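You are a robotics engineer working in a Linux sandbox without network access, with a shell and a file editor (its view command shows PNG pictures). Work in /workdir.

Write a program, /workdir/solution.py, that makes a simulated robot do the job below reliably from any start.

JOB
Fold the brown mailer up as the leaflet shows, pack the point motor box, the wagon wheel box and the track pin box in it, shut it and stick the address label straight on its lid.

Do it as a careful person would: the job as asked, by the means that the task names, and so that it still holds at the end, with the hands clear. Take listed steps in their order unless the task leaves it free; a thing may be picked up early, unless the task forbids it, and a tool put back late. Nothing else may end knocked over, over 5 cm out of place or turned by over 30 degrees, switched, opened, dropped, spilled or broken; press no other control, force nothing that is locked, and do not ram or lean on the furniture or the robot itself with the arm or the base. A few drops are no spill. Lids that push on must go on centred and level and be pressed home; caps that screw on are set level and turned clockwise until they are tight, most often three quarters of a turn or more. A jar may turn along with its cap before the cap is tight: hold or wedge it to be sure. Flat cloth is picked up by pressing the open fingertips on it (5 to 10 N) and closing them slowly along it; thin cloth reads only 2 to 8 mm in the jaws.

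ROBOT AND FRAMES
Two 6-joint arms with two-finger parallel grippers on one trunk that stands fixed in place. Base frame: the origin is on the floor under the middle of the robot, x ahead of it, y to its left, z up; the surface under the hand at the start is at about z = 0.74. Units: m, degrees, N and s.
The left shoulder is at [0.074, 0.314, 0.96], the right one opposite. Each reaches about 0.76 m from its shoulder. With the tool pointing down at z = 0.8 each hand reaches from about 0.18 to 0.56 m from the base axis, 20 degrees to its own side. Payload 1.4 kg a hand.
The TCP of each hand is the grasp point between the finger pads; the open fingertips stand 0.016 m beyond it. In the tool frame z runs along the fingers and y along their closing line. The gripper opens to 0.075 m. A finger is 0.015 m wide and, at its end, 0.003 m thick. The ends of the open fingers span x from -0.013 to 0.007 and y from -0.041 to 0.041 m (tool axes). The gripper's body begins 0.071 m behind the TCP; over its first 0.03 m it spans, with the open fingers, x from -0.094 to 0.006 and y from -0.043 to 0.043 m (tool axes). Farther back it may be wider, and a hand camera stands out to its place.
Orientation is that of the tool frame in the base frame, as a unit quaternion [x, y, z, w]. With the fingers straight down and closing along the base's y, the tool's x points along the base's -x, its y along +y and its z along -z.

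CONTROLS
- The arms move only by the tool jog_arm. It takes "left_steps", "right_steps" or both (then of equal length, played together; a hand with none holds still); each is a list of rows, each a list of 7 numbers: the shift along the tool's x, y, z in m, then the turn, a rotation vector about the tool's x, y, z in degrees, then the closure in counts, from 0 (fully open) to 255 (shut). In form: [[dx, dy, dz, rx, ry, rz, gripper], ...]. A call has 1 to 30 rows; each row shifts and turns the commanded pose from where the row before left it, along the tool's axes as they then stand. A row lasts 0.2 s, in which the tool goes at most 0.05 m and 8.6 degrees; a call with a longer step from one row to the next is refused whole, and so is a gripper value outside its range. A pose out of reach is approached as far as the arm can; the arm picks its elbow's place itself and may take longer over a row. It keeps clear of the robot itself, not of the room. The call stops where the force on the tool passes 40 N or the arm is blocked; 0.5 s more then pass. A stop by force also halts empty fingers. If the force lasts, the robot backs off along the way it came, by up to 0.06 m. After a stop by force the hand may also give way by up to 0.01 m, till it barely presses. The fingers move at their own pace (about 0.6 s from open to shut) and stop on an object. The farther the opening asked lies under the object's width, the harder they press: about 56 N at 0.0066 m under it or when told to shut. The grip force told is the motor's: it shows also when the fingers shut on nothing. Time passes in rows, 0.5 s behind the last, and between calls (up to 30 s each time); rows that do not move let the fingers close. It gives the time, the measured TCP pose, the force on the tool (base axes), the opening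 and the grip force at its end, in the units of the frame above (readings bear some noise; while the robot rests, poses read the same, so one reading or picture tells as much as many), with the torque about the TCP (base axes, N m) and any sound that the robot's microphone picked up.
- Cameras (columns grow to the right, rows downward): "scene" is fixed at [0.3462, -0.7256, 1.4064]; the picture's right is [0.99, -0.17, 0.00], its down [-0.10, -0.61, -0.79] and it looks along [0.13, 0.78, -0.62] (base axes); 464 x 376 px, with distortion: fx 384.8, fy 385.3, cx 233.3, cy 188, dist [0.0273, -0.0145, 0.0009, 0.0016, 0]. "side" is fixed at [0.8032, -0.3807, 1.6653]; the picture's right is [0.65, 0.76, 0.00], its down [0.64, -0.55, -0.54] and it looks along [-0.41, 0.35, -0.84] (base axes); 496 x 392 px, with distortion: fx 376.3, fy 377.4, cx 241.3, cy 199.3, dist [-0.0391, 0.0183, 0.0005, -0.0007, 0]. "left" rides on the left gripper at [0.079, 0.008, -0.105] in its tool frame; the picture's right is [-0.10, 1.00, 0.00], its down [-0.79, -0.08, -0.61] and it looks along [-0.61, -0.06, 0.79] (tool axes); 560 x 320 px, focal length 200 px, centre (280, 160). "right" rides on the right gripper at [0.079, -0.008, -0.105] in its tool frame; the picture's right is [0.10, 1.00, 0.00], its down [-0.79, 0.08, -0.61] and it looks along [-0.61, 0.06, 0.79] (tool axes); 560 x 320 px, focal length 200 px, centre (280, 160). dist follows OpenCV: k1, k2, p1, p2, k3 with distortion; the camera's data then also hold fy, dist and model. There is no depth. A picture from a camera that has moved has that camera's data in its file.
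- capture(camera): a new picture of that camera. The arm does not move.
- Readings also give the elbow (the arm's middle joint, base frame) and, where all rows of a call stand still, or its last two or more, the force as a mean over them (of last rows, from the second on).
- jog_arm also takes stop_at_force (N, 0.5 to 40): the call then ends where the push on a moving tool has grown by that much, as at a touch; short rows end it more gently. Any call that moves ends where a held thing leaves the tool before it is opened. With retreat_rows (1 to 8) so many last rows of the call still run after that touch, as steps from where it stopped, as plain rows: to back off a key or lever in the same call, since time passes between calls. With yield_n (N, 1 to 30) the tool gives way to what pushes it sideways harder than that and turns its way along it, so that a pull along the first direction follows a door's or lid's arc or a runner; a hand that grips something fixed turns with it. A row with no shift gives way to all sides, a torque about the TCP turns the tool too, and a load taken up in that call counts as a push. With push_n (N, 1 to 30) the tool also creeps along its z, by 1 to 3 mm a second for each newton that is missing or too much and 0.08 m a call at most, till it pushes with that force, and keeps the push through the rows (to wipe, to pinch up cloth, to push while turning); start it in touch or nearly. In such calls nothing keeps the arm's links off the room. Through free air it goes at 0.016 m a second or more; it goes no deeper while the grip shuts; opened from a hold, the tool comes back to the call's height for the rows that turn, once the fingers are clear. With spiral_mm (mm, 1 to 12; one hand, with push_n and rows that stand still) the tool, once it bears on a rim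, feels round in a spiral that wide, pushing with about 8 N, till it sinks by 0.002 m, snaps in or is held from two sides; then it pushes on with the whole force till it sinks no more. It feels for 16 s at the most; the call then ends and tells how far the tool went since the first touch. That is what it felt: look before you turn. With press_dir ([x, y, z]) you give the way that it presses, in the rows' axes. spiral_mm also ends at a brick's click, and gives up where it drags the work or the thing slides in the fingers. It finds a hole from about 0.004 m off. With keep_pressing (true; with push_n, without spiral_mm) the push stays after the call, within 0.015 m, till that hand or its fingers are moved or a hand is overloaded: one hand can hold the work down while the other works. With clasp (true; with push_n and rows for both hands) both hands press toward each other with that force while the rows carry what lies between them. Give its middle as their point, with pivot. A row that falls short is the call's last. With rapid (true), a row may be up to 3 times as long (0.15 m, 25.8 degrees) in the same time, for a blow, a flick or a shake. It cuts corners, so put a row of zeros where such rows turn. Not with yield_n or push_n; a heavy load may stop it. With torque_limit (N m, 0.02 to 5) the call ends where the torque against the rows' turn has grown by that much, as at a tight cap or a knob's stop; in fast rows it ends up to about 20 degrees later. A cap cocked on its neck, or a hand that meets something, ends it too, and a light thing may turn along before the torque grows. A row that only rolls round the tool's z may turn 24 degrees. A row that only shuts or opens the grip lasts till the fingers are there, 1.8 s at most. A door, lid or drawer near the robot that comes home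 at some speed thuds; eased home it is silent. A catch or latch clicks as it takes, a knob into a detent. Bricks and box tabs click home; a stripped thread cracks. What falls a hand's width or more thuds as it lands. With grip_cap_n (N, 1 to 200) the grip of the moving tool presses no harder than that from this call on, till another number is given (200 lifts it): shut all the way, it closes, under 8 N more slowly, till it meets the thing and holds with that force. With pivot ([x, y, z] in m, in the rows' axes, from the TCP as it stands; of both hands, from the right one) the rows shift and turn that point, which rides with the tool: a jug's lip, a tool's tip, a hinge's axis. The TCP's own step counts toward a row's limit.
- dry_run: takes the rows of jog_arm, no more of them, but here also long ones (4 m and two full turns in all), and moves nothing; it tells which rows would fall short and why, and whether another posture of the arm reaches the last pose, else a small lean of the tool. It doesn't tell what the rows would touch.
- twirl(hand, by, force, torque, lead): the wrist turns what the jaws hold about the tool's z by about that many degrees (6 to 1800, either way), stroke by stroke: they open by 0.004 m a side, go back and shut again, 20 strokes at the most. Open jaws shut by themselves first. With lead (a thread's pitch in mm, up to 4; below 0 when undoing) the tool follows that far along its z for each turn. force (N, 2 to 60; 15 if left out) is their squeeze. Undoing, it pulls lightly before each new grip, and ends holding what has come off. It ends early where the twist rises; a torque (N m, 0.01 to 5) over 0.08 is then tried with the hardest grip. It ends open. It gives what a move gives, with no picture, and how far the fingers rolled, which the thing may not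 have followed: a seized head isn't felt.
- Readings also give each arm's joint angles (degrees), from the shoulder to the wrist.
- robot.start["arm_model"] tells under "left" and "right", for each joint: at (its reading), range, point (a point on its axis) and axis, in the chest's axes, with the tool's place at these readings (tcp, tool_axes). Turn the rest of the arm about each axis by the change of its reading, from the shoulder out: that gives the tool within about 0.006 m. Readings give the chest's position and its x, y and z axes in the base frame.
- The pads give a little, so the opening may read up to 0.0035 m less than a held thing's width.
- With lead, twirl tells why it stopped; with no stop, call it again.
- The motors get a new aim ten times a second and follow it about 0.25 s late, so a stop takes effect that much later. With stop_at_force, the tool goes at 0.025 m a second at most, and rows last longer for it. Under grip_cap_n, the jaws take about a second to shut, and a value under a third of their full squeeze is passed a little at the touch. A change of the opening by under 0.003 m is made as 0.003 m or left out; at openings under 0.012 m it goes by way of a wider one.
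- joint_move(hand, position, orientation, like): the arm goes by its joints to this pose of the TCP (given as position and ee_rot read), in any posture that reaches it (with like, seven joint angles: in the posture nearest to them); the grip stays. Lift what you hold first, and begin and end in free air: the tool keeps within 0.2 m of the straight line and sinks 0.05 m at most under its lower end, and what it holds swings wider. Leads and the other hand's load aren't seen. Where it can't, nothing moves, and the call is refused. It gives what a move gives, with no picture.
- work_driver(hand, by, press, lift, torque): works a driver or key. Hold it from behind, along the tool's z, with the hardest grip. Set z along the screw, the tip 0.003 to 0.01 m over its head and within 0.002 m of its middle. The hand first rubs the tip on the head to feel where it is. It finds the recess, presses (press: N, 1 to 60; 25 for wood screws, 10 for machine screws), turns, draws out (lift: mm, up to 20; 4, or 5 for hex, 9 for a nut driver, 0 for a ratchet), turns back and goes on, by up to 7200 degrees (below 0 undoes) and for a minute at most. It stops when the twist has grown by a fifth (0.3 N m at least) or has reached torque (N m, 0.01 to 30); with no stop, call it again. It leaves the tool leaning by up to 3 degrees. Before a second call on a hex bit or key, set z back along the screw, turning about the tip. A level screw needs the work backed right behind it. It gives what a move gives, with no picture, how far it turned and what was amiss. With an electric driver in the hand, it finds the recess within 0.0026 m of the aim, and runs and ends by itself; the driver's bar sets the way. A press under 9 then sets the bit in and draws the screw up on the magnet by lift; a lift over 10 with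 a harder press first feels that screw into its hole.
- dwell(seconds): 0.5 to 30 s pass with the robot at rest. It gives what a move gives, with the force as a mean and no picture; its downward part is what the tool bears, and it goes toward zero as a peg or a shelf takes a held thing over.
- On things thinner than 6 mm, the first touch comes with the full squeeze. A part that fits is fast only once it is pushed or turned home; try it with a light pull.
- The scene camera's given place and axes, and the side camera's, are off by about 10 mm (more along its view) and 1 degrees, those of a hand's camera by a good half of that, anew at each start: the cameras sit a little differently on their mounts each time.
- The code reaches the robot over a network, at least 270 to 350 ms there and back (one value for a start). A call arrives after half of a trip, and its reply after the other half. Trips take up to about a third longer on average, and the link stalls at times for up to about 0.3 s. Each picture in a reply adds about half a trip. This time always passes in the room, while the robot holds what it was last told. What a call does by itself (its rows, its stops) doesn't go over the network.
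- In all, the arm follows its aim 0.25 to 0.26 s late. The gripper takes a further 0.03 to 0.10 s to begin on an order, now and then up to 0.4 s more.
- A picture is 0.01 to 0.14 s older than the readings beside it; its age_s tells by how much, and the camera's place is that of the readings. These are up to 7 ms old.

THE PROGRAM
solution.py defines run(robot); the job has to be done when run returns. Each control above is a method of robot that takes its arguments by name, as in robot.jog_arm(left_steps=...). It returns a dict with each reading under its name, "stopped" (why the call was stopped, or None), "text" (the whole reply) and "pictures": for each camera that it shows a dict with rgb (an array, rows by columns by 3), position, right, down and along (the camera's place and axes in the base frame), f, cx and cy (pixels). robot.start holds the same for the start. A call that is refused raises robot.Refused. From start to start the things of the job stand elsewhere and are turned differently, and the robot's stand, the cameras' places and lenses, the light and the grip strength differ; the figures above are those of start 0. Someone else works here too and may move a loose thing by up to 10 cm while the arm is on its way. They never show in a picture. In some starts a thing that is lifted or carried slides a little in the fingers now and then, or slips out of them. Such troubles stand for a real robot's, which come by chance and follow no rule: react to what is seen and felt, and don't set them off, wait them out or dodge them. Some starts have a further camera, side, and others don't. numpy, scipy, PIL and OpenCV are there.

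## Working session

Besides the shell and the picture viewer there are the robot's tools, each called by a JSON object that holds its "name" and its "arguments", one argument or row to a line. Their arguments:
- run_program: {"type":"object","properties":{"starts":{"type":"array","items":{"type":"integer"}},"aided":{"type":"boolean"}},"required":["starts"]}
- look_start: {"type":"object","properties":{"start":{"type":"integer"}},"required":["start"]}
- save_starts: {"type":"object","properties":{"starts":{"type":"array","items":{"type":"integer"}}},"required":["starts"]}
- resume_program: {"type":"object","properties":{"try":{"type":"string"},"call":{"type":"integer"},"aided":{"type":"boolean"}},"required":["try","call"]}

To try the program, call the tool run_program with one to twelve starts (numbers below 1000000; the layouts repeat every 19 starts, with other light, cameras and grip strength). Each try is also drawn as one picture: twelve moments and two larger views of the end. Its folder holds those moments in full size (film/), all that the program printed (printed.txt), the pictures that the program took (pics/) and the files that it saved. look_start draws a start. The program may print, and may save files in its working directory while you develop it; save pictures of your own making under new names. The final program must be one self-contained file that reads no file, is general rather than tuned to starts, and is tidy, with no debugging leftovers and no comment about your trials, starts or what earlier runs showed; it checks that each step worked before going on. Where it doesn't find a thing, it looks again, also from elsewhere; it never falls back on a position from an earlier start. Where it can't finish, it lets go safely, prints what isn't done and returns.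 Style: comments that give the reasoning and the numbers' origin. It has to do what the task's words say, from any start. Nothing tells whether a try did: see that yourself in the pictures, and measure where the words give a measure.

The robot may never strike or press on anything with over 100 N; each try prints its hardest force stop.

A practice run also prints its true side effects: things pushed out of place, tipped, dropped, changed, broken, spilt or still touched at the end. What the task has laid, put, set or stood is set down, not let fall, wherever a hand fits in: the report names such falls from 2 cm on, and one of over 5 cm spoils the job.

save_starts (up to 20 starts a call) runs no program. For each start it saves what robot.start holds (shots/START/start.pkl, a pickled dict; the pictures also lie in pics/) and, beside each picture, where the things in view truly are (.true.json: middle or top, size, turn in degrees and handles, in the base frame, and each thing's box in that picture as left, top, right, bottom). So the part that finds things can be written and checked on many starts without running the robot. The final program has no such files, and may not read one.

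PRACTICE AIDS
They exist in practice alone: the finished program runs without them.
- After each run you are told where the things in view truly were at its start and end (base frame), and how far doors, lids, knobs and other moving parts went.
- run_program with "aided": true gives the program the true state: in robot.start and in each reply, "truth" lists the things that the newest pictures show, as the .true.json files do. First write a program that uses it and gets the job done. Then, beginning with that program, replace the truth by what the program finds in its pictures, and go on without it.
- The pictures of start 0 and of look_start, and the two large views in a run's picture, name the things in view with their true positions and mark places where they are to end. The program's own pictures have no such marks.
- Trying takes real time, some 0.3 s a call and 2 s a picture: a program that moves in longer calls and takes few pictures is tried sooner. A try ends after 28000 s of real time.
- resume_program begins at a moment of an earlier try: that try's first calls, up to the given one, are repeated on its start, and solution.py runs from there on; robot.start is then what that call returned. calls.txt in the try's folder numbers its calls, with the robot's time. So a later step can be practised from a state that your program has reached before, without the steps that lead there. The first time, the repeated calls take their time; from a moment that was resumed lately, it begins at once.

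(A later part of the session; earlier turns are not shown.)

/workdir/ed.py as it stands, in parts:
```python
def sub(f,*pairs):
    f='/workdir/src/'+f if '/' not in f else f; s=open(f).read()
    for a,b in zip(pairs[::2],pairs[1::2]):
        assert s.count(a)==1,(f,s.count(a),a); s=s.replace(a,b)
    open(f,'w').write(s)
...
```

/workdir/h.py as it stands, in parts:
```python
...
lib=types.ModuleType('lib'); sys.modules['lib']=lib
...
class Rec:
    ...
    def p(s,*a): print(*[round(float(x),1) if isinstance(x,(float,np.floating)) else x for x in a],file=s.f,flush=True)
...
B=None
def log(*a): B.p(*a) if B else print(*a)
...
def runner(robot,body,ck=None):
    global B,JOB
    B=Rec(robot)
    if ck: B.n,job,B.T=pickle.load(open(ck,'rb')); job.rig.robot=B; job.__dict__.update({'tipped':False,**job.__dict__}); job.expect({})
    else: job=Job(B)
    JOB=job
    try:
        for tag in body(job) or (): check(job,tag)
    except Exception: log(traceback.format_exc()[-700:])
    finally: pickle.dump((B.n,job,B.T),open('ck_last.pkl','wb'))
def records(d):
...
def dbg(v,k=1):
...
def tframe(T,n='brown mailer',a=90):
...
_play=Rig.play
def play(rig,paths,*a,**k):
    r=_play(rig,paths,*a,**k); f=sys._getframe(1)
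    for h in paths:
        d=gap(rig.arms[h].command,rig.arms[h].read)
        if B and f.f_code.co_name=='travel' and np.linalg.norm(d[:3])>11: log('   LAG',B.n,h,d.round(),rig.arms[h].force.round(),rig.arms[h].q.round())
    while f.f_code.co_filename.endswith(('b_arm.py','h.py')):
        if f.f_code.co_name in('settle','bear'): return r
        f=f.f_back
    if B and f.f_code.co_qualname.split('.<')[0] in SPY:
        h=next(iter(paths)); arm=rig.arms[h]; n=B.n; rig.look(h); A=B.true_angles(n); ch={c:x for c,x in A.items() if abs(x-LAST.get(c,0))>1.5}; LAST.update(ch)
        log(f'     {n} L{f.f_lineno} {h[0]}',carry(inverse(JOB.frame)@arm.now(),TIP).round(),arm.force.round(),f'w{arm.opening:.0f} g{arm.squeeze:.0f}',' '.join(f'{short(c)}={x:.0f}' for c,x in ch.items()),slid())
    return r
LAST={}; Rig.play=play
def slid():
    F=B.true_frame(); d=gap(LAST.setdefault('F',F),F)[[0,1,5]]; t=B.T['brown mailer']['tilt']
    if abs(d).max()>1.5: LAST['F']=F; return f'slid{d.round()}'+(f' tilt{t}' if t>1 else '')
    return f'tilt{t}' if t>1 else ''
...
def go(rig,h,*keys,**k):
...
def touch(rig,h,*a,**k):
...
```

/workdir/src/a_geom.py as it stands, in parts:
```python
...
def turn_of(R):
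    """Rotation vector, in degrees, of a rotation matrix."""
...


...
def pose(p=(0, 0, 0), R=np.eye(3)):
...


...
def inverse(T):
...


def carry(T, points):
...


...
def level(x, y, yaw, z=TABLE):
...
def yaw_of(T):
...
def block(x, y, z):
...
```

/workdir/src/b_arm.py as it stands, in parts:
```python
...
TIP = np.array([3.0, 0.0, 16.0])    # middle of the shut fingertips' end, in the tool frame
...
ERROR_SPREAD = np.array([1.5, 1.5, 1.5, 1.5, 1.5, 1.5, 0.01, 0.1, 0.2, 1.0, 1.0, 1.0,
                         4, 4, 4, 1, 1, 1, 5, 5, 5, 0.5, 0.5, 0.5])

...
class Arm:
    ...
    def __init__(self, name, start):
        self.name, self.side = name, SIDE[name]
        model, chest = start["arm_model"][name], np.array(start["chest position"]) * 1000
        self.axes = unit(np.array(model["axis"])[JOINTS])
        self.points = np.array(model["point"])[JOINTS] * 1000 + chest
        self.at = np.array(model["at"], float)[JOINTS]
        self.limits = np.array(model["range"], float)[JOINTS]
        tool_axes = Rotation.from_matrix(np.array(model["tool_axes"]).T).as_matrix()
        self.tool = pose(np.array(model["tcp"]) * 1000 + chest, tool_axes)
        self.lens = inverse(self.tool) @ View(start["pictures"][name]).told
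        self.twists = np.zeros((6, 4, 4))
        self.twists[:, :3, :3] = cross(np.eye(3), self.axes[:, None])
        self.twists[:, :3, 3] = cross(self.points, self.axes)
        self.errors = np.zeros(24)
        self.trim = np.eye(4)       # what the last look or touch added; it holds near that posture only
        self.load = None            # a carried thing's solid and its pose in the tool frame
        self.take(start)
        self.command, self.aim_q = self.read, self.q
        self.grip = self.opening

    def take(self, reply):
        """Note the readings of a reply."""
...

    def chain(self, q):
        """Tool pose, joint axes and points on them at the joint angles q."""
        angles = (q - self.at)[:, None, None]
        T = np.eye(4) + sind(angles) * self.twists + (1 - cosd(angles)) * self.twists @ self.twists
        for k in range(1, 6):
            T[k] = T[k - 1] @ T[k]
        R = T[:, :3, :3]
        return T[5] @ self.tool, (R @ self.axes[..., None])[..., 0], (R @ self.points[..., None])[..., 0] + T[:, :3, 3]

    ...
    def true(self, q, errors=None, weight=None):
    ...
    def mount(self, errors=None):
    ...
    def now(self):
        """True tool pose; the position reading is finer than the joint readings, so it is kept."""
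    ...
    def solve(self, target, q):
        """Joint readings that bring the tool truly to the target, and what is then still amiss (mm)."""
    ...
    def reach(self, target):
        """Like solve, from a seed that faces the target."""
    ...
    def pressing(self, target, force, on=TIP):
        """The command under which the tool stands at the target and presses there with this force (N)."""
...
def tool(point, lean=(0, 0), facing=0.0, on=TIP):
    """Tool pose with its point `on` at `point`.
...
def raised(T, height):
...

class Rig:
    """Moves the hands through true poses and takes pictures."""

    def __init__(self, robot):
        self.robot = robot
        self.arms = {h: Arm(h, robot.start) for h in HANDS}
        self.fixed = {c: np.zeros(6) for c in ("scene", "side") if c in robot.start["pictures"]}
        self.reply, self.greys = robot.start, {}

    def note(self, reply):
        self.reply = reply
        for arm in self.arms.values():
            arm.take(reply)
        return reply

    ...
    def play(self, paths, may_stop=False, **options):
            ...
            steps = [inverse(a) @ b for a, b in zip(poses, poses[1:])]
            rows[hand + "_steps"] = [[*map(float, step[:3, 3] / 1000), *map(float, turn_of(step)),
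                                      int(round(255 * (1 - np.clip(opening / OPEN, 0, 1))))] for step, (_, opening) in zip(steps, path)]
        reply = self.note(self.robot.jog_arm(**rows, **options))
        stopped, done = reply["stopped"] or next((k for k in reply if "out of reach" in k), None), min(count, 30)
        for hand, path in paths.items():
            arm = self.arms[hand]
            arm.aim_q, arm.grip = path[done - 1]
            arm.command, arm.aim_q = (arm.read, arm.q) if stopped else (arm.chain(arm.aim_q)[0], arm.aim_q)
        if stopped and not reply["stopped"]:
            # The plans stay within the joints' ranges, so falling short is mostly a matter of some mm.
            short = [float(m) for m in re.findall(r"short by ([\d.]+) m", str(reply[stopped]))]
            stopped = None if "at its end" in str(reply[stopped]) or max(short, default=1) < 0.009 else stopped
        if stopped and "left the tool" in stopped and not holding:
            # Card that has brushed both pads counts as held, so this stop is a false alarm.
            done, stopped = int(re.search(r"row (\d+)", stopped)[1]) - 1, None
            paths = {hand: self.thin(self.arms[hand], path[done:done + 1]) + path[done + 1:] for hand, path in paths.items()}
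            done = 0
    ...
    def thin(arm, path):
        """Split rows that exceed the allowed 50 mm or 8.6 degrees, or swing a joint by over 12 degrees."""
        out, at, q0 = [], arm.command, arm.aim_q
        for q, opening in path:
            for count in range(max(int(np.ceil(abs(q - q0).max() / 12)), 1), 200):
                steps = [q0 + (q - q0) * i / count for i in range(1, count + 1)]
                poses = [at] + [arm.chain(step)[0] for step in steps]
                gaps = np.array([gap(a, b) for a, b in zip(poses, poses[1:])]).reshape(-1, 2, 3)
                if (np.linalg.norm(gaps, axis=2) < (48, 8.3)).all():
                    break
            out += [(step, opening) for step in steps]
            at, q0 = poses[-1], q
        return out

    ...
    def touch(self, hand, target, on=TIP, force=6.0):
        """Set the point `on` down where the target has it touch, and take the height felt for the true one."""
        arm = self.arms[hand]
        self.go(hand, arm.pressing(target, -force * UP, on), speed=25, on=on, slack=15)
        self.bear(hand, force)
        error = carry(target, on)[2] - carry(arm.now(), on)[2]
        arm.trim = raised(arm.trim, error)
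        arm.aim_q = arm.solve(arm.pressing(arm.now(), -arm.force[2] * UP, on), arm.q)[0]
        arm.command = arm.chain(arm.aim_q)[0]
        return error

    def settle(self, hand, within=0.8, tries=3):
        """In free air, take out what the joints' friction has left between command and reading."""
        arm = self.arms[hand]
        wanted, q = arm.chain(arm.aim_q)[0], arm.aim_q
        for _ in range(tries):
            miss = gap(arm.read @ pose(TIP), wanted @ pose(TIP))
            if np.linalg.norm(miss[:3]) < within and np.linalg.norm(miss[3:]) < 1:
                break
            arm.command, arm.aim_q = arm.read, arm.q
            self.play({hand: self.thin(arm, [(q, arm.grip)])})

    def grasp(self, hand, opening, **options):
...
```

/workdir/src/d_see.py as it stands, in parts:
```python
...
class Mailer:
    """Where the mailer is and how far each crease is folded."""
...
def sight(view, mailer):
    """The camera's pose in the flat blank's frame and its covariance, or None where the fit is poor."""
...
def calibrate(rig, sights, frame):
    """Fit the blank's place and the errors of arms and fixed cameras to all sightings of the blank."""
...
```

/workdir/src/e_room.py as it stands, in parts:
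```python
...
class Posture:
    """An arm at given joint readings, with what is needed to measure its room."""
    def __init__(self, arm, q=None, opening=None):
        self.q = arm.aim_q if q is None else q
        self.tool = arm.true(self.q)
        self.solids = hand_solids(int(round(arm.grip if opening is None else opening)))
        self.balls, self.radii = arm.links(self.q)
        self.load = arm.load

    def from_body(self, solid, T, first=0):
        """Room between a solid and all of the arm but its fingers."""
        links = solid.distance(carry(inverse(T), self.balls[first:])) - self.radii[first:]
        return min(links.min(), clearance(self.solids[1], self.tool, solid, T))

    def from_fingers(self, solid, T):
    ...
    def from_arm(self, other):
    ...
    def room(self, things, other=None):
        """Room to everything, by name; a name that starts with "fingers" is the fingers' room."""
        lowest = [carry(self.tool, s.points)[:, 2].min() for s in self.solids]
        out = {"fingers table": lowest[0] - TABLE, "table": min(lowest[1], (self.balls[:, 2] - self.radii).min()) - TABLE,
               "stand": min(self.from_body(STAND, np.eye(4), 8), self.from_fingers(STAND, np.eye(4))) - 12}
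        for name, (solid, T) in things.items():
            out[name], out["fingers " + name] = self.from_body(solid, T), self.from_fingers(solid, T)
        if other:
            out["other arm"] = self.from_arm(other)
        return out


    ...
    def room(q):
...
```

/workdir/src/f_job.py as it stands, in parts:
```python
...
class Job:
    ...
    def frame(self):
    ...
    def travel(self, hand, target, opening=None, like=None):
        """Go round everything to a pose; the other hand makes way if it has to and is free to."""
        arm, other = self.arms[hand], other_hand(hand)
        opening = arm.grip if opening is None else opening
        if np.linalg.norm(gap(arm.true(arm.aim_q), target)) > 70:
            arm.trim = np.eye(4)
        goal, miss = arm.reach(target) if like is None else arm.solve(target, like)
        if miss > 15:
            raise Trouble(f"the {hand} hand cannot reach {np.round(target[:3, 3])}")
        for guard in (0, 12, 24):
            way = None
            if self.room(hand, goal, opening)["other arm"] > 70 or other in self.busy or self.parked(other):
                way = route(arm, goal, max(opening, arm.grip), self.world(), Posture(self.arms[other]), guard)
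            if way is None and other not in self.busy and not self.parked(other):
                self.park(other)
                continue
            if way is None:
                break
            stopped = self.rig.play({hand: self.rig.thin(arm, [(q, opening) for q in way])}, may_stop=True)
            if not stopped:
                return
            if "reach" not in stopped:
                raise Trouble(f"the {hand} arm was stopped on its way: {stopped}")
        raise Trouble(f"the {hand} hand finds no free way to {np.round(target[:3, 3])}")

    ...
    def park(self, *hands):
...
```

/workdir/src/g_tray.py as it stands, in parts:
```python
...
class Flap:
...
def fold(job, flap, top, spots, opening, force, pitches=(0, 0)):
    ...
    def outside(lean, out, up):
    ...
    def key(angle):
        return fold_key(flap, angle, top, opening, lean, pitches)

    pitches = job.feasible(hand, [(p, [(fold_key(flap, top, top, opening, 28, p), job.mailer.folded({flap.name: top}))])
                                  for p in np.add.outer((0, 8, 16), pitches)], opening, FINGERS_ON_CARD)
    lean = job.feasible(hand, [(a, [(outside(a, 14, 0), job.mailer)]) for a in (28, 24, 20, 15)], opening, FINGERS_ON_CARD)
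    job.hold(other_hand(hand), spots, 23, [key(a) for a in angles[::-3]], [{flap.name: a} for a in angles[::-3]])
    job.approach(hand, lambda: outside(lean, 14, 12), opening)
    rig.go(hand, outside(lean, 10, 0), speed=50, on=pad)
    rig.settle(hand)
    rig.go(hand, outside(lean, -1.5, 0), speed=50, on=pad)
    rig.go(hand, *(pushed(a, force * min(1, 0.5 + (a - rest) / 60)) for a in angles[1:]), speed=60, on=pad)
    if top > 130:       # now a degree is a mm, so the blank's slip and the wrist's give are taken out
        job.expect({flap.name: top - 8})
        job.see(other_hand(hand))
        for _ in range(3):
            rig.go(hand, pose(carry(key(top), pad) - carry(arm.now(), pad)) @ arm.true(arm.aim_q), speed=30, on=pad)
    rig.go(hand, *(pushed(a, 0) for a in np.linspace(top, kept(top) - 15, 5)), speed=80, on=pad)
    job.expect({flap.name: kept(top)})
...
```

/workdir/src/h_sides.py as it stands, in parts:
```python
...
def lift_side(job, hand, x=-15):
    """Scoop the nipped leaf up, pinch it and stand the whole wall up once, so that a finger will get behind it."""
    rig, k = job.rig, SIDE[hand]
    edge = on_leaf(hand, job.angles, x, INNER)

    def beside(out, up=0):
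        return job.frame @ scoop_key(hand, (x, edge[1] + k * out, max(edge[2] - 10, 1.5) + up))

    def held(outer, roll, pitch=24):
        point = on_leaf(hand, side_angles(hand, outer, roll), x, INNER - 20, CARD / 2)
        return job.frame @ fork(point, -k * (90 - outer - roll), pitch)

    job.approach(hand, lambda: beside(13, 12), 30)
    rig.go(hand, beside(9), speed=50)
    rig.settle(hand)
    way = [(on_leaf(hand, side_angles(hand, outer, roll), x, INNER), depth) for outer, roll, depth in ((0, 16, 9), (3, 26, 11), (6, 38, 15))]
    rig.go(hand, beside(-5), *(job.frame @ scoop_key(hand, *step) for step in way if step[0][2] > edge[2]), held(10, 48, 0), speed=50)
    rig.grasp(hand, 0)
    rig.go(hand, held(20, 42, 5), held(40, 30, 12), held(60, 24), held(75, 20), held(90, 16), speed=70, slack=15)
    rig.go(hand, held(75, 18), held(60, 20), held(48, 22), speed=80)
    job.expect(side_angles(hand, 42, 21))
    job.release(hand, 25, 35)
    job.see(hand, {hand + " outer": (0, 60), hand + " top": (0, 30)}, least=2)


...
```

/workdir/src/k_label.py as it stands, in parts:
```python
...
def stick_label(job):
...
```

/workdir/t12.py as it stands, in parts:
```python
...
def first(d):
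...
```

View /workdir/v/a.png

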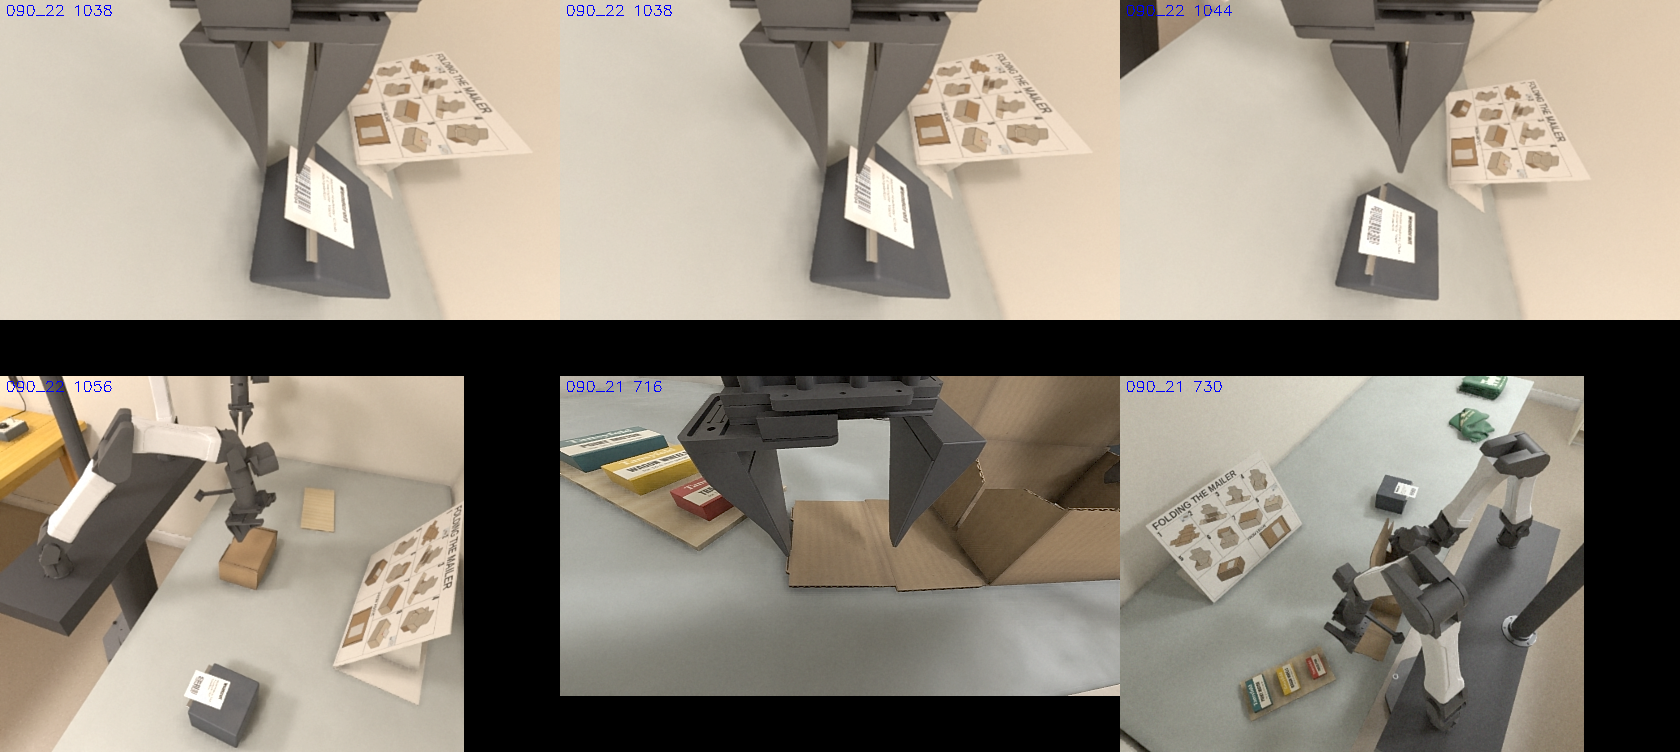

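```bash
cd /workdir && sed -n '/^def sight/,$p' src/d_see.py; cat > t1.py <<'E'
from h import *
for s in (20,21,22,23,24,26):
    n,job,T=pickle.load(open(f'runs/090_start{s}/ck_cal.pkl','rb'))
    print(s,'e',gap(tframe(T),job.frame)[[0,1,5]].round(),end=' ')
    for h,k in SIDE.items():
        a=job.arms[h]; a.trim=np.eye(4); q=a.reach(tool((360,100*k,750),(10,-10*k)))[0]; print(h,gap(a.chain(q)[0]@pose(TIP),a.true(q)@pose(TIP)).round(),end=' ')
    print()
E
python3 t1.py
```

```text
def sight(view, mailer):
    """The camera's pose in the flat blank's frame and its covariance, or None where the fit is poor."""
    told = view.pose
    for x, y in ((0, 0), (5, 0), (-5, 0), (0, 5), (0, -5)):     # the camera may point 6 degrees off
        view.pose = told @ shift((0, 0, 0, x, y, 0))
        fit = fit_mailer([view], mailer, np.zeros(6), shake=(20, 4), reaches=(22, 14, 14, 8, 4, 2.5, 2.5))
        view.pose = told
        if fit.met > 60 and fit.share > 0.62:
            return view, inverse(mailer.frame) @ fit.cameras[0], np.linalg.inv(fit.information[6:, 6:])
    return None


def calibrate(rig, sights, frame):
    """Fit the blank's place and the errors of arms and fixed cameras to all sightings of the blank."""
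    fingers = {h: finger_offset(a, [s[0] for s in sights if s[0].hand == h]) for h, a in rig.arms.items()}
    spread = np.r_[ERROR_SPREAD, ERROR_SPREAD, 50, 50, 10]
    expected = np.zeros(len(spread))
    for i, hand in enumerate(HANDS):
        expected[24 * i + 18:24 * i + 21], spread[24 * i + 18:24 * i + 21] = fingers[hand], 0.3
    mine = [s for s in sights if s[0].hand]
    weights = [rig.arms[s[0].hand].weight(s[0].q) for s in mine]
    play = np.diag(np.r_[0.8, 0.8, 0.5, 0.15, 0.15, 0.15] ** 2)     # backlash and the readings' rounding
    scales = [np.linalg.inv(np.linalg.cholesky(s[2] + play)) for s in mine]

    def misses(x):
        out = []
        for (view, seen, _), weight, scale in zip(mine, weights, scales):
            arm, e = rig.arms[view.hand], x[24 * HANDS.index(view.hand):][:24]
            out.append(scale @ gap(arm.true(view.q, e, weight) @ view.rest @ arm.mount(e), frame @ level(*x[48:], 0) @ seen))
        return np.array(out)

    x = expected.copy()
    for round_ in range(4):
        miss, J = slopes(misses, x)
        trust = np.repeat(1 / (1 + (miss ** 2).sum(1) / 20) if round_ else np.ones(len(miss)), 6)
        J = J.reshape(-1, len(x))
        x -= np.linalg.solve(J.T @ (J * trust[:, None]) + np.diag(spread ** -2),
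                             J.T @ (trust * miss.ravel()) + (x - expected) / spread ** 2)
    for i, hand in enumerate(HANDS):
        rig.arms[hand].errors = x[24 * i:24 * i + 24]
    frame = frame @ level(*x[48:], 0)
    for view, seen, _ in sights:
        if not view.hand:
            d = inverse(view.told) @ frame @ seen
            rig.fixed[view.name] = np.r_[d[:3, 3], turn_of(d)]
    rig.dbg = np.sqrt((miss ** 2).mean(1))
    return frame
20 e [6. 8. 2.] left [ 4. 17. -2.  2.  1.  3.] right [13. 20.  3.  2. -5.  5.] 
21 e [14.  1.  1.] left [10. -1.  1. -3. -1. -2.] right [14.  7.  2.  1. -4.  4.] 
22 e [-5. -5. -1.] left [-2. -2. -1. -1. -0. -1.] right [ -6. -10.  -3.  -0.   3.  -2.] 
23 e [-11.   1.  -1.] left [-11.  11.  -4.   1.   2.  -4.] right [-14.  -9.  -5.  -0.   4.  -4.] 
24 e [-16.  -9.  -2.] left [-11.  -5.  -3.  -0.   2.   2.] right [-16. -24. -10.  -3.   6.  -4.] 
26 e [9. 0. 0.] left [ 9.  0.  0. -0. -2. -0.] right [10.  4. -1. -0. -3.  2.] 
```

```bash
cd /workdir && cat ed.py; cat > e1.py <<'E'
from ed import *
sub('d_see','''            out.append(scale @ gap(arm.true(view.q, e, weight) @ view.rest @ arm.mount(e), frame @ level(*x[48:], 0) @ seen))
''','''            out.append(scale @ gap(arm.true(view.q, e, weight) @ view.rest @ arm.mount(e), frame @ level(*x[48:], 0) @ seen))
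        for arm, q, e in zip(rig.arms.values(), working, (x[:24], x[24:48])):     # the fingertips lie only some mm from their reading
            out.append(gap(arm.chain(q)[0] @ pose(TIP), arm.true(q, e) @ pose(TIP)) * (0.3, 0.3, 0.2, 0, 0, 0))
''')
sub('d_see','''
    def misses(x):''','''    working = [arm.reach(tool((360, 100 * arm.side, TABLE), (10, -10 * arm.side)))[0] for arm in rig.arms.values()]

    def misses(x):''')
E
python3 e1.py; cat > t1.py <<'E'
from h import *
for s in (20,21,22,23,24,26):
    n,job,T=pickle.load(open(f'runs/090_start{s}/ck_cal.pkl','rb'))
    vs=[]
    for r in records(f'runs/090_start{s}'):
        if r[1]>n: break
        if r[0]=='view': vs.append(r[2])
    M=Mailer(tframe(T)); ss=[x for x in (sight(v,M) for v in vs[:-1]) if x]
    for a in job.arms.values(): a.trim=np.eye(4)
    F=calibrate(job.rig,ss,M.frame)
    print(s,'e',gap(tframe(T),F)[[0,1,5]].round(),end=' ')
    for h,k in SIDE.items():
        a=job.arms[h]; q=a.reach(tool((360,100*k,750),(10,-10*k)))[0]; print(h,gap(a.chain(q)[0]@pose(TIP),a.true(q)@pose(TIP)).round(),end=' ')
    print(len(ss),np.mean(job.rig.dbg[:-2]).round(2),job.rig.dbg[-2:])
E
python3 t1.py
```

```text
def sub(f,*pairs):
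    f='/workdir/src/'+f if '/' not in f else f; s=open(f).read()
    for a,b in zip(pairs[::2],pairs[1::2]):
        assert s.count(a)==1,(f,s.count(a),a); s=s.replace(a,b)
    open(f,'w').write(s)
def cut(f,a,b,new):
    f='/workdir/src/'+f if '/' not in f else f; s=open(f).read(); assert s.count(a)==1,(s.count(a),a); i=s.index(a); k=s.index(b,i+1) if b else len(s)
    open(f,'w').write(s[:i]+new+s[k:])
20 e [6. 8. 2.] left [ 5. 17. -2.  2.  1.  3.] right [13. 20.  3.  2. -5.  5.] 16 0.67 [1.  0.3]
21 e [14.  1.  1.] left [10. -1.  1. -3. -1. -2.] right [14.  7.  2.  1. -4.  4.] 18 0.67 [0.4 0.5]
22 e [-5. -5. -1.] left [-2. -2. -1. -1. -0. -1.] right [ -6. -10.  -3.  -0.   3.  -2.] 20 0.62 [0.4 0.2]
23 e [-11.   1.  -1.] left [-11.  11.  -4.   1.   2.  -4.] right [-14.  -9.  -5.  -0.   4.  -4.] 18 0.66 [0.5 0.5]
24 e [-16. -10.  -2.] left [-11.  -5.  -3.  -0.   2.   2.] right [-16. -24. -10.  -3.   6.  -4.] 16 0.72 [0.9 0.4]
26 e [9. 1. 0.] left [ 9.  0.  0. -0. -2. -0.] right [10.  4. -1. -0. -3.  2.] 16 0.61 [1.  0.4]Traceback (most recent call last):
  File "/workdir/e1.py", line 2, in <module>
    sub('d_see','''            out.append(scale @ gap(arm.true(view.q, e, weight) @ view.rest @ arm.mount(e), frame @ level(*x[48:], 0) @ seen))
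    ~~~^^^^^^^^^^^^^^^^^^^^^^^^^^^^^^^^^^^^^^^^^^^^^^^^^^^^^^^^^^^^^^^^^^^^^^^^^^^^^^^^^^^^^^^^^^^^^^^^^^^^^^^^^^^^^^^^^^^^^^^^^^^^^^^^^^^^^^^^^
    ''','''            out.append(scale @ gap(arm.true(view.q, e, weight) @ view.rest @ arm.mount(e), frame @ level(*x[48:], 0) @ seen))
    ^^^^^^^^^^^^^^^^^^^^^^^^^^^^^^^^^^^^^^^^^^^^^^^^^^^^^^^^^^^^^^^^^^^^^^^^^^^^^^^^^^^^^^^^^^^^^^^^^^^^^^^^^^^^^^^^^^^^^^^^^^^^^^^^^^^^
            for arm, q, e in zip(rig.arms.values(), working, (x[:24], x[24:48])):     # the fingertips lie only some mm from their reading
            ^^^^^^^^^^^^^^^^^^^^^^^^^^^^^^^^^^^^^^^^^^^^^^^^^^^^^^^^^^^^^^^^^^^^^^^^^^^^^^^^^^^^^^^^^^^^^^^^^^^^^^^^^^^^^^^^^^^^^^^^^^^^^^
                out.append(gap(arm.chain(q)[0] @ pose(TIP), arm.true(q, e) @ pose(TIP)) * (0.3, 0.3, 0.2, 0, 0, 0))
                ^^^^^^^^^^^^^^^^^^^^^^^^^^^^^^^^^^^^^^^^^^^^^^^^^^^^^^^^^^^^^^^^^^^^^^^^^^^^^^^^^^^^^^^^^^^^^^^^^^^
    ''')
    ^^^^
  File "/workdir/ed.py", line 2, in sub
    f='/workdir/src/'+f if '/' not in f else f; s=open(f).read()
                                                  ~~~~^^^
FileNotFoundError: [Errno 2] No such file or directory: '/workdir/src/d_see'
```

```bash
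cd /workdir && cat > ed.py <<'E'
import glob,sys
sys.tracebacklimit=0
def path(f): return f if '/' in f else glob.glob('/workdir/src/'+f+'*')[0]
def sub(f,*pairs):
    f=path(f); s=open(f).read()
    for a,b in zip(pairs[::2],pairs[1::2]):
        if s.count(a)!=1: print('FAILED',f,s.count(a),a[:90]); continue
        s=s.replace(a,b)
    open(f,'w').write(s)
def cut(f,a,b,new):
    f=path(f); s=open(f).read()
    if s.count(a)!=1: return print('FAILED cut',f,s.count(a),a[:90])
    i=s.index(a); k=s.index(b,i+1) if b else len(s)
    open(f,'w').write(s[:i]+new+s[k:])
E
python3 e1.py; python3 t1.py
```

```text
20 e [ 2. -4.  1.] left [ 1.  3. -2.  2.  1.  2.] right [ 5.  8.  3.  2. -5.  4.] 16 0.68 [0.5 1.1]
21 e [ 7. -1.  0.] left [ 4. -2.  1. -3. -1. -2.] right [ 7.  4.  2.  1. -4.  3.] 18 0.65 [0.5 1. ]
22 e [-2. -1. -1.] left [-1.  2. -1. -1. -0. -1.] right [-3. -6. -3.  0.  3. -2.] 20 0.58 [0.3 0.8]
23 e [-5.  0. -1.] left [-5. 10. -4.  1.  2. -4.] right [-8. -9. -5. -0.  4. -4.] 18 0.64 [1.4 1.5]
24 e [-9. -3. -1.] left [-5.  1. -3.  0.  2.  3.] right [ -9. -17. -10.  -2.   6.  -3.] 16 0.71 [0.7 2.5]
26 e [ 3. -1.  0.] left [ 3. -1.  0. -0. -2. -1.] right [ 4.  2. -0. -0. -3.  2.] 16 0.64 [0.4 0.5]
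```

```bash
cd /workdir && sed -i 's/^                         4, 4, 4, 1, 1, 1, 5, 5, 5/                         10, 10, 6, 1, 1, 1, 5, 5, 5/' src/a_geom.py src/b_arm.py && python3 t1.py; cat src/j_close.py
```

```text
20 e [-0. -8.  0.] left [-0. -1. -2.  2.  1.  1.] right [ 1.  3.  3.  2. -5.  3.] 16 0.67 [0.2 0.4]
21 e [ 3. -2.  0.] left [ 0. -3.  1. -3. -1. -3.] right [ 2.  3.  2.  1. -4.  3.] 18 0.65 [0.4 0.5]
22 e [-0.  1. -1.] left [ 0.  4. -1. -1. -0. -0.] right [-1. -4. -3.  0.  3. -2.] 20 0.58 [0.5 0.6]
23 e [-0.  1. -0.] left [-1. 10. -4.  1.  2. -4.] right [-3. -9. -5. -0.  4. -4.] 18 0.63 [1.2 1.3]
24 e [-3.  2. -0.] left [-1.  7. -3.  0.  2.  4.] right [ -3. -11.  -9.  -2.   6.  -2.] 16 0.7 [0.9 1.6]
26 e [ 1. -1.  0.] left [ 1. -2.  0. -0. -2. -1.] right [ 1.  2. -1. -0. -3.  2.] 16 0.63 [0.2 0.2]


# ---------------------------------------------------------------- closing

LID_X = HALF_X + WALL               # the lid's crease on the flat blank
TUCK_X = LID_X + LID
WINGS = [hand + " wing" for hand in HANDS]


def wing_key(job, hand, lid, wing):
    """On a wing from its tip and slightly from outside; this one grip serves to turn both wing and lid."""
    k = SIDE[hand]
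    panel = job.mailer.folded({"lid": lid, hand + " wing": wing}).panel(hand + " wing")
    return panel @ astride((LID_X + 62, k * (LID_Y + 43), CARD / 2), (-cosd(33), -k * sind(33), 0), (-sind(33), k * cosd(33), 0))


def fold_wings(job):
    """Turn both wings in and lower the lid until they stand inside the side walls, which then hold them."""
    rig = job.rig

    def key(hand, lid=None, wing=None):
        return wing_key(job, hand, job.angles["lid"] if lid is None else lid, job.angles[hand + " wing"] if wing is None else wing)

    def sweep(lid, wing):
        ends = [(job.angles["lid"], lid)] + [(job.angles[name], job.angles[name] if wing is None else wing) for name in WINGS]
        steps = np.linspace(*np.transpose(ends), 2 + int(np.ptp(ends, axis=1).max() / 5))[1:]
        rig.both({hand: [key(hand, step[0], step[1 + i]) for step in steps] for i, hand in enumerate(HANDS)}, 120, 15)
        job.expect(dict(zip(("lid", *WINGS), steps[-1])))

    def act():
        shift_mailer(job, lambda: closing_station(job), move_tray)
        for hand in HANDS:
            job.approach(hand, lambda: withdrawn(key(hand), 45), 30, ranges={"lid": job.angles["lid"] + np.array([-8, 8])})
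            job.busy.add(hand)
        rig.both({hand: [key(hand)] for hand in HANDS}, 80)
        for hand in HANDS:
            rig.pinch(hand, 0.8, 4.5)
        if job.angles["lid"] < 12:
            sweep(62, None)         # so that the lid will rest at some 30 degrees, and keep the wings in
        sweep(10, None)
        sweep(10, 90.5)
        sweep(41, 90.3)
        rig.play({hand: [(arm.aim_q, 24)] for hand, arm in job.arms.items()}, may_stop=True)
        rig.both({hand: [withdrawn(key(hand), 45)] for hand in HANDS}, 80, 15)
        job.busy.clear()
        job.expect({"lid": 36, **dict.fromkeys(WINGS, 87)})

    def check():
        job.see("left", {"lid": (-8, 60), **dict.fromkeys(WINGS, (-4, 96))}, least=3, doubt=3)
        return min(job.angles[name] for name in WINGS) > 76 and job.angles["lid"] > 20

    job.insist("turning the wings in", act, check)


def tuck_key(job, lid, tuck):
    """On the tuck flap from its left edge, so that the last joint turns it."""
    return job.mailer.folded({"lid": lid, "tuck": tuck}).panel("tuck") @ astride((TUCK_X + 44, 62, CARD / 2), (0, -1, 0), (1, 0, 0))


def crease_tuck(job):
    """Bend the tuck flap until it stands at about 50 degrees; a right fingertip keeps the lid from giving way."""
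    rig = job.rig

    def prop(back):
        point = carry(unfold({**job.angles, "lid": job.angles["lid"] + 1})["lid"], (LID_X + 30, -35, -back))
        return job.frame @ tool(point, (0, 30), 90, CORNER + (0, 2, 0))

    def beside():
        """The wrist does not turn as far back as the flap stands; the closing jaws gather it in."""
        keys = [tuck_key(job, job.angles["lid"], tuck) for tuck in (job.angles["tuck"], max(job.angles["tuck"], 14))]
        return pose(keys[0][:3, 3], keys[1][:3, :3])

    def act():
        job.approach("right", lambda: prop(20), 0)
        rig.go("right", prop(0), speed=40)
        rig.settle("right")
        job.busy.add("right")
        tuck = max(job.angles["tuck"], 14)
        job.approach("left", lambda: withdrawn(beside(), 40), 40, like=(10, 50, 110, -50, 10, 110),
                     ranges={name: job.angles[name] + np.array([-8, 8]) for name in ("lid", "tuck")}, doubt=3)
        rig.go("left", beside(), (tuck_key(job, job.angles["lid"] + 2, tuck), 10), speed=60, slack=20)
        rig.pinch("left", 0.8, 4.5)
        job.expect({"lid": 38, "tuck": 54})
        rig.go("left", *(tuck_key(job, 38, a) for a in (*np.linspace(tuck, 98, 7)[1:], 84, 70, 54)), speed=70, slack=20)
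        job.release("left", 25, 40)
        rig.go("right", prop(30))
        job.busy.clear()
        job.expect({"lid": 38, "tuck": 48})

    def check():
        job.see("left", {"lid": (20, 70), "tuck": (-10, 90)}, least=2)
        return job.angles["tuck"] > 32

    job.insist("creasing the tuck flap", act, check)


def vee_key(job, lid, tuck, r=54.0, off=3.0, lean=None, opening=None):
    """The left hand's open fingertips: one on the tuck flap, r from its crease, and one so far off the lid.

    With lean and opening given, only the fingertip on the lid is kept in place.
    """
    panels = unfold({"back": 90, "lid": lid, "tuck": tuck})
    on_tuck, on_lid = carry(panels["tuck"], (TUCK_X + r, 20, 0)), carry(panels["lid"], (TUCK_X - 36, 20, -off))
    point, finger = (on_tuck, -1) if lean is None else (on_lid, 1)
    if lean is None:
        span, normal = on_lid - on_tuck, panels["lid"][:3, 2]
        lean = max(0, np.degrees(np.arctan2(span[2], span[0])))
        opening = np.clip(span @ normal / (normal @ (cosd(lean), 0, sind(lean))), 0 if tuck > 70 else 58, OPEN)
    R = turn((0, -lean, 0)) @ fork((0, 0, 0), 0, 25, -90)[:3, :3]
    return job.frame @ pose(point - R @ (CORNER + (0, finger * opening / 2, 0)), R), opening


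def tuck_tip(job):
    """How far the tuck flap's tip is inside the front wall, and how far above it."""
    x, _, z = carry(unfold(job.angles)["tuck"], (TUCK_X + 68, 0, 0))
    return x + HALF_X - CARD / 2, z - WALL


def tucked(job):
    inside, above = tuck_tip(job)
    return above < -3 and (inside > -4 or job.angles["lid"] > 83)     # a flap left outside holds the lid at 75


def tuck_in(job):
    """Bend the tuck flap to 120 degrees, at which its tip passes inside the front wall, and lower the lid.

    The light mailer slides back under this push until it meets a right fingertip. The lid gives way too,
    and the left fingertip slips on the flap, so each step is watched.
    """
    rig, arm = job.rig, job.arms["left"]

    def behind(back, z=64):
        return job.frame @ pose((HALF_X + 4 + back, -22, z), turn((0, 10, 0))) @ fork((0, 0, 0), 0, 52, 90, CORNER)

    def look(lid, tuck):
        job.expect({"lid": lid, "tuck": tuck})
        job.see("left", {"lid": (34, 76), "tuck": (tuck - 30, tuck + 14)}, least=3, doubt=3)

    def steer(push, most, off, *way):
        """Lead the spot of the flap that the fingertip is on to where it lies at these angles.

        The command leads the hand by some 12 mm, mostly for the joints' friction; `push` is the share of that which is kept.
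        """
        finger, flap = CORNER - (0, arm.opening / 2, 0), job.mailer.panel("tuck")
        r = np.clip(carry(inverse(flap), carry(arm.now(), finger))[0] - TUCK_X, 20, 58)
        lead = carry(between(arm.now(), arm.true(arm.aim_q), push), finger) - carry(flap, (TUCK_X + r, 20, 0))
        B_LOG("    steer", 0, r, lead, np.array(tuck_tip(job)))
        rig.go("left", *((pose(lead) @ T, w) for T, w in (vee_key(job, *step, min(r, most), off) for step in way)), speed=50, slack=15)
        look(*way[-1])

    job.approach("right", lambda: behind(10, 90), 0)
    rig.go("right", behind(10), job.arms["right"].pressing(behind(0), -job.frame[:3, 0]), speed=50)
    job.busy.add("right")
    lid, tuck = job.angles["lid"], job.angles["tuck"]
    job.approach("left", lambda: vee_key(job, lid - 1, tuck - 15)[0], vee_key(job, lid - 1, tuck - 15)[1])
    job.busy.add("left")
    keys = [vee_key(job, *step) for step in np.linspace((lid + 2, tuck), (51, 92), 4)]
    rig.go("left", *((arm.pressing(T, 1.5 * job.frame[:3, 0]), w) for T, w in keys), speed=50, slack=15)
    look(52, 90)
    for _ in range(5):
        steer(1, 58, 3, (job.angles["lid"] - 3, job.angles["tuck"] + 8), (46, min(job.angles["tuck"] + 32, 122)))
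        if tuck_tip(job)[0] > 6:
            break
    for off in (-2, -5, -8):    # now the other fingertip leads; let go too early, the tip would spring out over the wall
        if tuck_tip(job)[0] > 2 and tuck_tip(job)[1] > -13:
            steer(0.3, 36, off, ((job.angles["lid"] + 67) / 2, 118), (67, 112))
    if not tucked(job):
        raise Trouble("the flap's tip does not get inside the front wall")
    rig.go("right", behind(10), withdrawn(behind(15), 70), slack=30)
    rig.go("left", *(vee_key(job, a, 112, 36, 0, lean, w) for a, lean, w in ((69, 22, 58), (71, 12, OPEN))), speed=50, slack=15)
    job.expect({"lid": 70, "tuck": 100})
    job.busy.discard("right")
    job.park("right")
    rig.go("left", *(vee_key(job, a, 90, 36, 0, (90 - a) / 2, OPEN) for a in (77, 84, 90)), speed=50, slack=15)
    job.expect({"lid": 86, "tuck": 90})
    job.lift("left")


def press_lid(job):
    """The flap's friction holds the lid wherever it is left, so its front edge is pressed down onto the walls."""
    def key(z):
        return job.frame @ tool((-38, 0, z), (12, -12))

    job.approach("left", lambda: key(110), 0)
    job.rig.go("left", key(TOP + 8), key(TOP), speed=40)
    job.rig.bear("left", 10)
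    job.expect({"lid": 91})
    job.lift("left")


def closing_station(job):
    """Far enough out for the hands to lie level beside the lid, and near enough to reach behind it."""
    return job.station((468, -10, 0), (5, 12, 2))


def close(job):
    def act():
        if not tucked(job):
            tuck_in(job)
        press_lid(job)

    def check():
        job.see("left", {"lid": (25, 94), "tuck": (20, 110)}, least=2)
        return job.angles["lid"] > 88 and tucked(job)

    fold_wings(job)
    B_MARK(job, "wings")
    crease_tuck(job)
    B_MARK(job, "tuck")
    job.insist("shutting the lid", act, check)
    job.expect({"lid": 91, "tuck": 90})
    B_MARK(job, "shut")
```

```bash
cd /workdir && grep -E 'out of reach|left_position|left_joint' runs/090_start24/notes.txt | head -4; cat > e1.py <<'E'
from ed import *
sub('b_arm','''        self.command, self.aim_q = self.read, self.q
        self.grip = self.opening
''','''        self.command, self.aim_q = self.read, self.q
        self.bias = np.eye(4)       # by so much the robot's command differs from the one noted here
        self.grip = self.opening
''','''    def chain(self, q):
''','''    def recount(self, command, q):
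        """Count the next rows from this pose, whatever the robot has been told so far."""
        self.bias = self.bias @ self.command @ inverse(command)
        self.command, self.aim_q = command, q

    def unbias(self):
        """Before a long move through free air, where the reading is near the command: a bias holds only where it was found."""
        sent = self.bias @ self.command
        off = np.linalg.norm(gap(sent, self.read).reshape(2, 3), axis=1)
        B_LOG("      bias", 10 - (off[0] > 9 or off[1] > 3), self.name, gap(sent, self.read).round(), self.force.round())
        self.command, self.aim_q, self.bias = sent if (off < (9, 3)).all() else self.read, self.q, np.eye(4)

    def chain(self, q):
''','''        self.reply, self.greys = robot.start, {}
''','''        self.reply, self.greys = robot.start, {}
        self.clicks = 0
''','''        self.reply = reply
''','''        self.reply = reply
        self.clicks += str(reply.get("heard")).count("click")
''','''            arm.command, arm.aim_q = (arm.read, arm.q) if stopped else (arm.chain(arm.aim_q)[0], arm.aim_q)
''','''            arm.command = arm.chain(arm.aim_q)[0]
            if reply["stopped"]:
                arm.command, arm.aim_q, arm.bias = arm.read, arm.q, np.eye(4)
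            elif stopped and hand in stopped and shortfall(reply[stopped]) > 3:
                arm.recount(arm.read, arm.q)
''','''            short = [float(m) for m in re.findall(r"short by ([\\d.]+) m", str(reply[stopped]))]
            stopped = None if "at its end" in str(reply[stopped]) or max(short, default=1) < 0.009 else stopped
''','''            stopped = None if "at its end" in str(reply[stopped]) or shortfall(reply[stopped]) < 9 else stopped
''','''class Rig:
''','''def shortfall(note):
    """By how many mm a move has fallen short, from the robot's note on it."""
    return 1000 * max(map(float, re.findall(r"short by ([\\d.]+) m", str(note))), default=1)


class Rig:
''','''or swing a joint by over 12 degrees."""''','''or swing a joint faster than it follows."""''',
'''int(np.ceil(abs(q - q0).max() / 12))''','''int(np.ceil((abs(q - q0) / (12, 12, 12, 9, 9, 12)).max()))''',
'''        arm.aim_q = arm.solve(arm.pressing(arm.now(), -arm.force[2] * UP, on), arm.q)[0]
        arm.command = arm.chain(arm.aim_q)[0]
''','''        q = arm.solve(arm.pressing(arm.now(), -arm.force[2] * UP, on), arm.q)[0]
        arm.recount(arm.chain(q)[0], q)
''','''            arm.command, arm.aim_q = arm.read, arm.q
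            self.play({hand: self.thin(arm, [(q, arm.grip)])})
''','''            if np.linalg.norm(arm.force) > 5:      # it is in touch after all, and would only press harder
                break
            arm.recount(arm.read, arm.q)
            self.play({hand: self.thin(arm, [(q, arm.grip)])})
''','''    def settle(self''','''    def skim(self, hand, target):
        """Go to a pose close over the table, whose height the fingertips feel first."""
        tips = block((-2, 8), np.outer((-0.5, 0.5), self.arms[hand].grip + np.array([0, 4])).ravel(), [16])
        lowest = min(tips, key=lambda tip: carry(target, tip)[2])
        height = carry(target, lowest)[2] - TABLE
        if height < 7:
            self.go(hand, raised(target, 4 - height), speed=50)
            self.touch(hand, raised(target, -height), lowest, 4)
        self.go(hand, raised(target, max(0.8 - height, 0)), speed=50)
        self.settle(hand)

    def settle(self''')
sub('e_room','''        self.tool = arm.true(self.q)
''','''        self.tool, self.read = arm.true(self.q), arm.chain(self.q)[0]
''','''    def from_body(self''','''    def as_read(self):
        """The robot guards itself by its readings, not by where it truly is."""
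        twin = copy(self)
        twin.tool = self.read
        return twin

    def from_body(self''','''        lowest = [''','''        guarded, lowest = self.as_read(), [''','''min(self.from_body(STAND, np.eye(4), 8), self.from_fingers(STAND, np.eye(4))) - 12''','''min(guarded.from_body(STAND, np.eye(4), 8), guarded.from_fingers(STAND, np.eye(4))) - 12''',
'''self.from_arm(other)
        return out''','''min(self.from_arm(other), guarded.from_arm(other.as_read()))
        return out''')
sub('f_job','''        for guard in (0, 12, 24):
            way = None
''','''        for guard in (0, 12, 24):
            arm.unbias()
            way = None
''')
sub('g_tray','''    rig.go(hand, outside(lean, 10, 0), speed=50, on=pad)
    rig.settle(hand)
''','''    rig.skim(hand, outside(lean, 10, 0))
''')
sub('h_sides','''    rig.go(hand, beside(9), speed=50)
    rig.settle(hand)
''','''    rig.skim(hand, beside(9))
''')
sub('./h.py','''    r=_play(rig,paths,*a,**k); f=sys._getframe(1)
''','''    f=sys._getframe(1); g=f; who=[]
    while g and len(who)<2:
        if not g.f_code.co_filename.endswith('/h.py') and g.f_code.co_name not in('go','play'): who.append(g.f_code.co_qualname.split('.<')[0].split('.')[-1]+':%d'%g.f_lineno)
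        g=g.f_back
    if B: B.who=(' '.join(who),list(paths),rig)
    r=_play(rig,paths,*a,**k)
''','''def slid():''','''_note=Rig.note
def note(rig,reply):
    r=_note(rig,reply)
    if B and hasattr(B,'who'):
        a={h:dict(now=x.now(),read=x.read,q=x.q,force=x.force,w=x.opening,g=x.squeeze,before=x.command,bias=x.bias,trim=x.trim) for h,x in rig.arms.items()}
        with open('trace.pkl','ab') as f: pickle.dump((B.n,B.who[0],B.who[1],a,JOB.mailer and JOB.frame,reply.get('heard'),reply['stopped']),f)
    return r
Rig.note=note
def slid():''',"job.__dict__.update({'tipped':False,**job.__dict__})","job.__dict__.update({'tipped':False,**job.__dict__}); job.rig.__dict__.setdefault('clicks',0); [a.__dict__.setdefault('bias',np.eye(4)) for a in job.arms.values()]")
E
python3 e1.py; cat > tr.py <<'E'
"""tr RUN_START a b [w]: trace of calls (tip in the mailer's frame, or base with w)"""
import sys
from h import *
d='runs/'+sys.argv[1].replace('_','_start'); a,b=int(sys.argv[2]),int(sys.argv[3]); f=open(d+'/trace.pkl','rb'); rs=[]
try:
    while 1: rs.append(pickle.load(f))
except EOFError: pass
I=lambda v:'['+' '.join('%d'%round(x) for x in v)+']'
for r,nx in zip(rs,rs[1:]+rs[-1:]):
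    n,who,hs,A,F,heard,st=r
    if a<=n<=b:
        F=np.eye(4) if F is None or len(sys.argv)>4 else F; s=f'{n} {who}'
        for h in HANDS:
            x=A[h]; y=nx[3][h]
            if h in hs: s+=f" {h[0]}{I(carry(inverse(F)@x['now'],TIP))} F{I(x['force'])} w{x['w']:.0f} g{x['g']:.0f} lead{I(gap(x['read']@pose(TIP),y['bias']@y['before']@pose(TIP)))}"
            elif np.linalg.norm(x['force'])>4: s+=f" ({h[0]} F{I(x['force'])})"
        print(s,heard or '',(st or '')[:50])
E
grep -n "heard" runs/090_start22/notes.txt | head -2
```

```text
left_position: [0.2841, 0.0425, 0.762]
left_joint angles: [56.2, 23.5, 0.0, 137.8, -6.2, 92.3, -56.1]
left hand out of reach, approached as far as the arm can: row 3 (row 3: the arm would meet the robot's body; short by 0.005 m and 0.0 degrees)
left_position: [0.2841, 0.0426, 0.762]
42:heard: click, click
87:heard: click, click
```

```bash
cd /workdir && cat > units.py <<'E'
from h import *
import h as H
def label_test(job):
    F=job.frame; p=carry(F,(np.clip(470-F[0,3],0,190),0,0)); lib.TOP=3.0; lib.PLACE=level(0,-20,0,3.0)
    job.mailer=Mailer(level(p[0],p[1]+20,0)); job.see=lambda *a,**k:None; H.SPY={'peel_label','lay_label','smooth_label'}
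    try: stick_label(job)
    finally: log('T',{n:(np.round(np.array(t.get('centre',t.get('top',0)))*1000),t.get('yaw')) for n,t in H.B.T.items() if 'label' in n},job.label.frame[:3,3],yaw_of(job.label.frame),'want',(job.frame@lib.PLACE)[:3,3])
def probe(job):
    rig=job.rig; dice=np.random.default_rng(1); out=[]; job.park()
    for i in range(420):
        h=HANDS[i%2]; k=SIDE[h]; arm=job.arms[h]; arm.errors*=0; arm.trim=np.eye(4)
        y,z=dice.uniform(-30,280)*k,dice.uniform(745,830); lean=(dice.uniform(-5,50),-k*dice.uniform(-35,55)); facing=-k*dice.uniform(-40,110)
        A=tool((460,y,z),lean,facing); q,miss=arm.reach(A)
        if miss>2: continue
        for x in range(460,150,-4):
            q2,miss=arm.solve(tool((x,y,z),lean,facing),q)
            if miss>2: break
            q=q2; Z=arm.chain(q)[0]
            if Posture(arm,q,0).room({})['stand']<-30: break
        if Posture(arm,q,0).room({})['stand']>15: continue
        M=arm.chain(arm.reach(tool((420,250*k,900),(15,0)))[0])[0]
        rows=[[*map(float,s[:3,3]/1000),*map(float,turn_of(s)),128] for s in (inverse(arm.bias@arm.command)@M,inverse(M)@A,inverse(A)@Z)]
        try: r=rig.robot.dry_run(**{h+'_steps':rows})
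        except Exception as e: log(e); continue
        out.append((h,A,Z,q,r['text']))
    pickle.dump(out,open('probe.pkl','wb')); log(len(out),out[0][-1],out[1][-1])
E
./mk "import units
if 'start19' in os.getcwd(): return units.probe(job)
survey(job)
units.label_test(job)"
```

```text
(no output)
```

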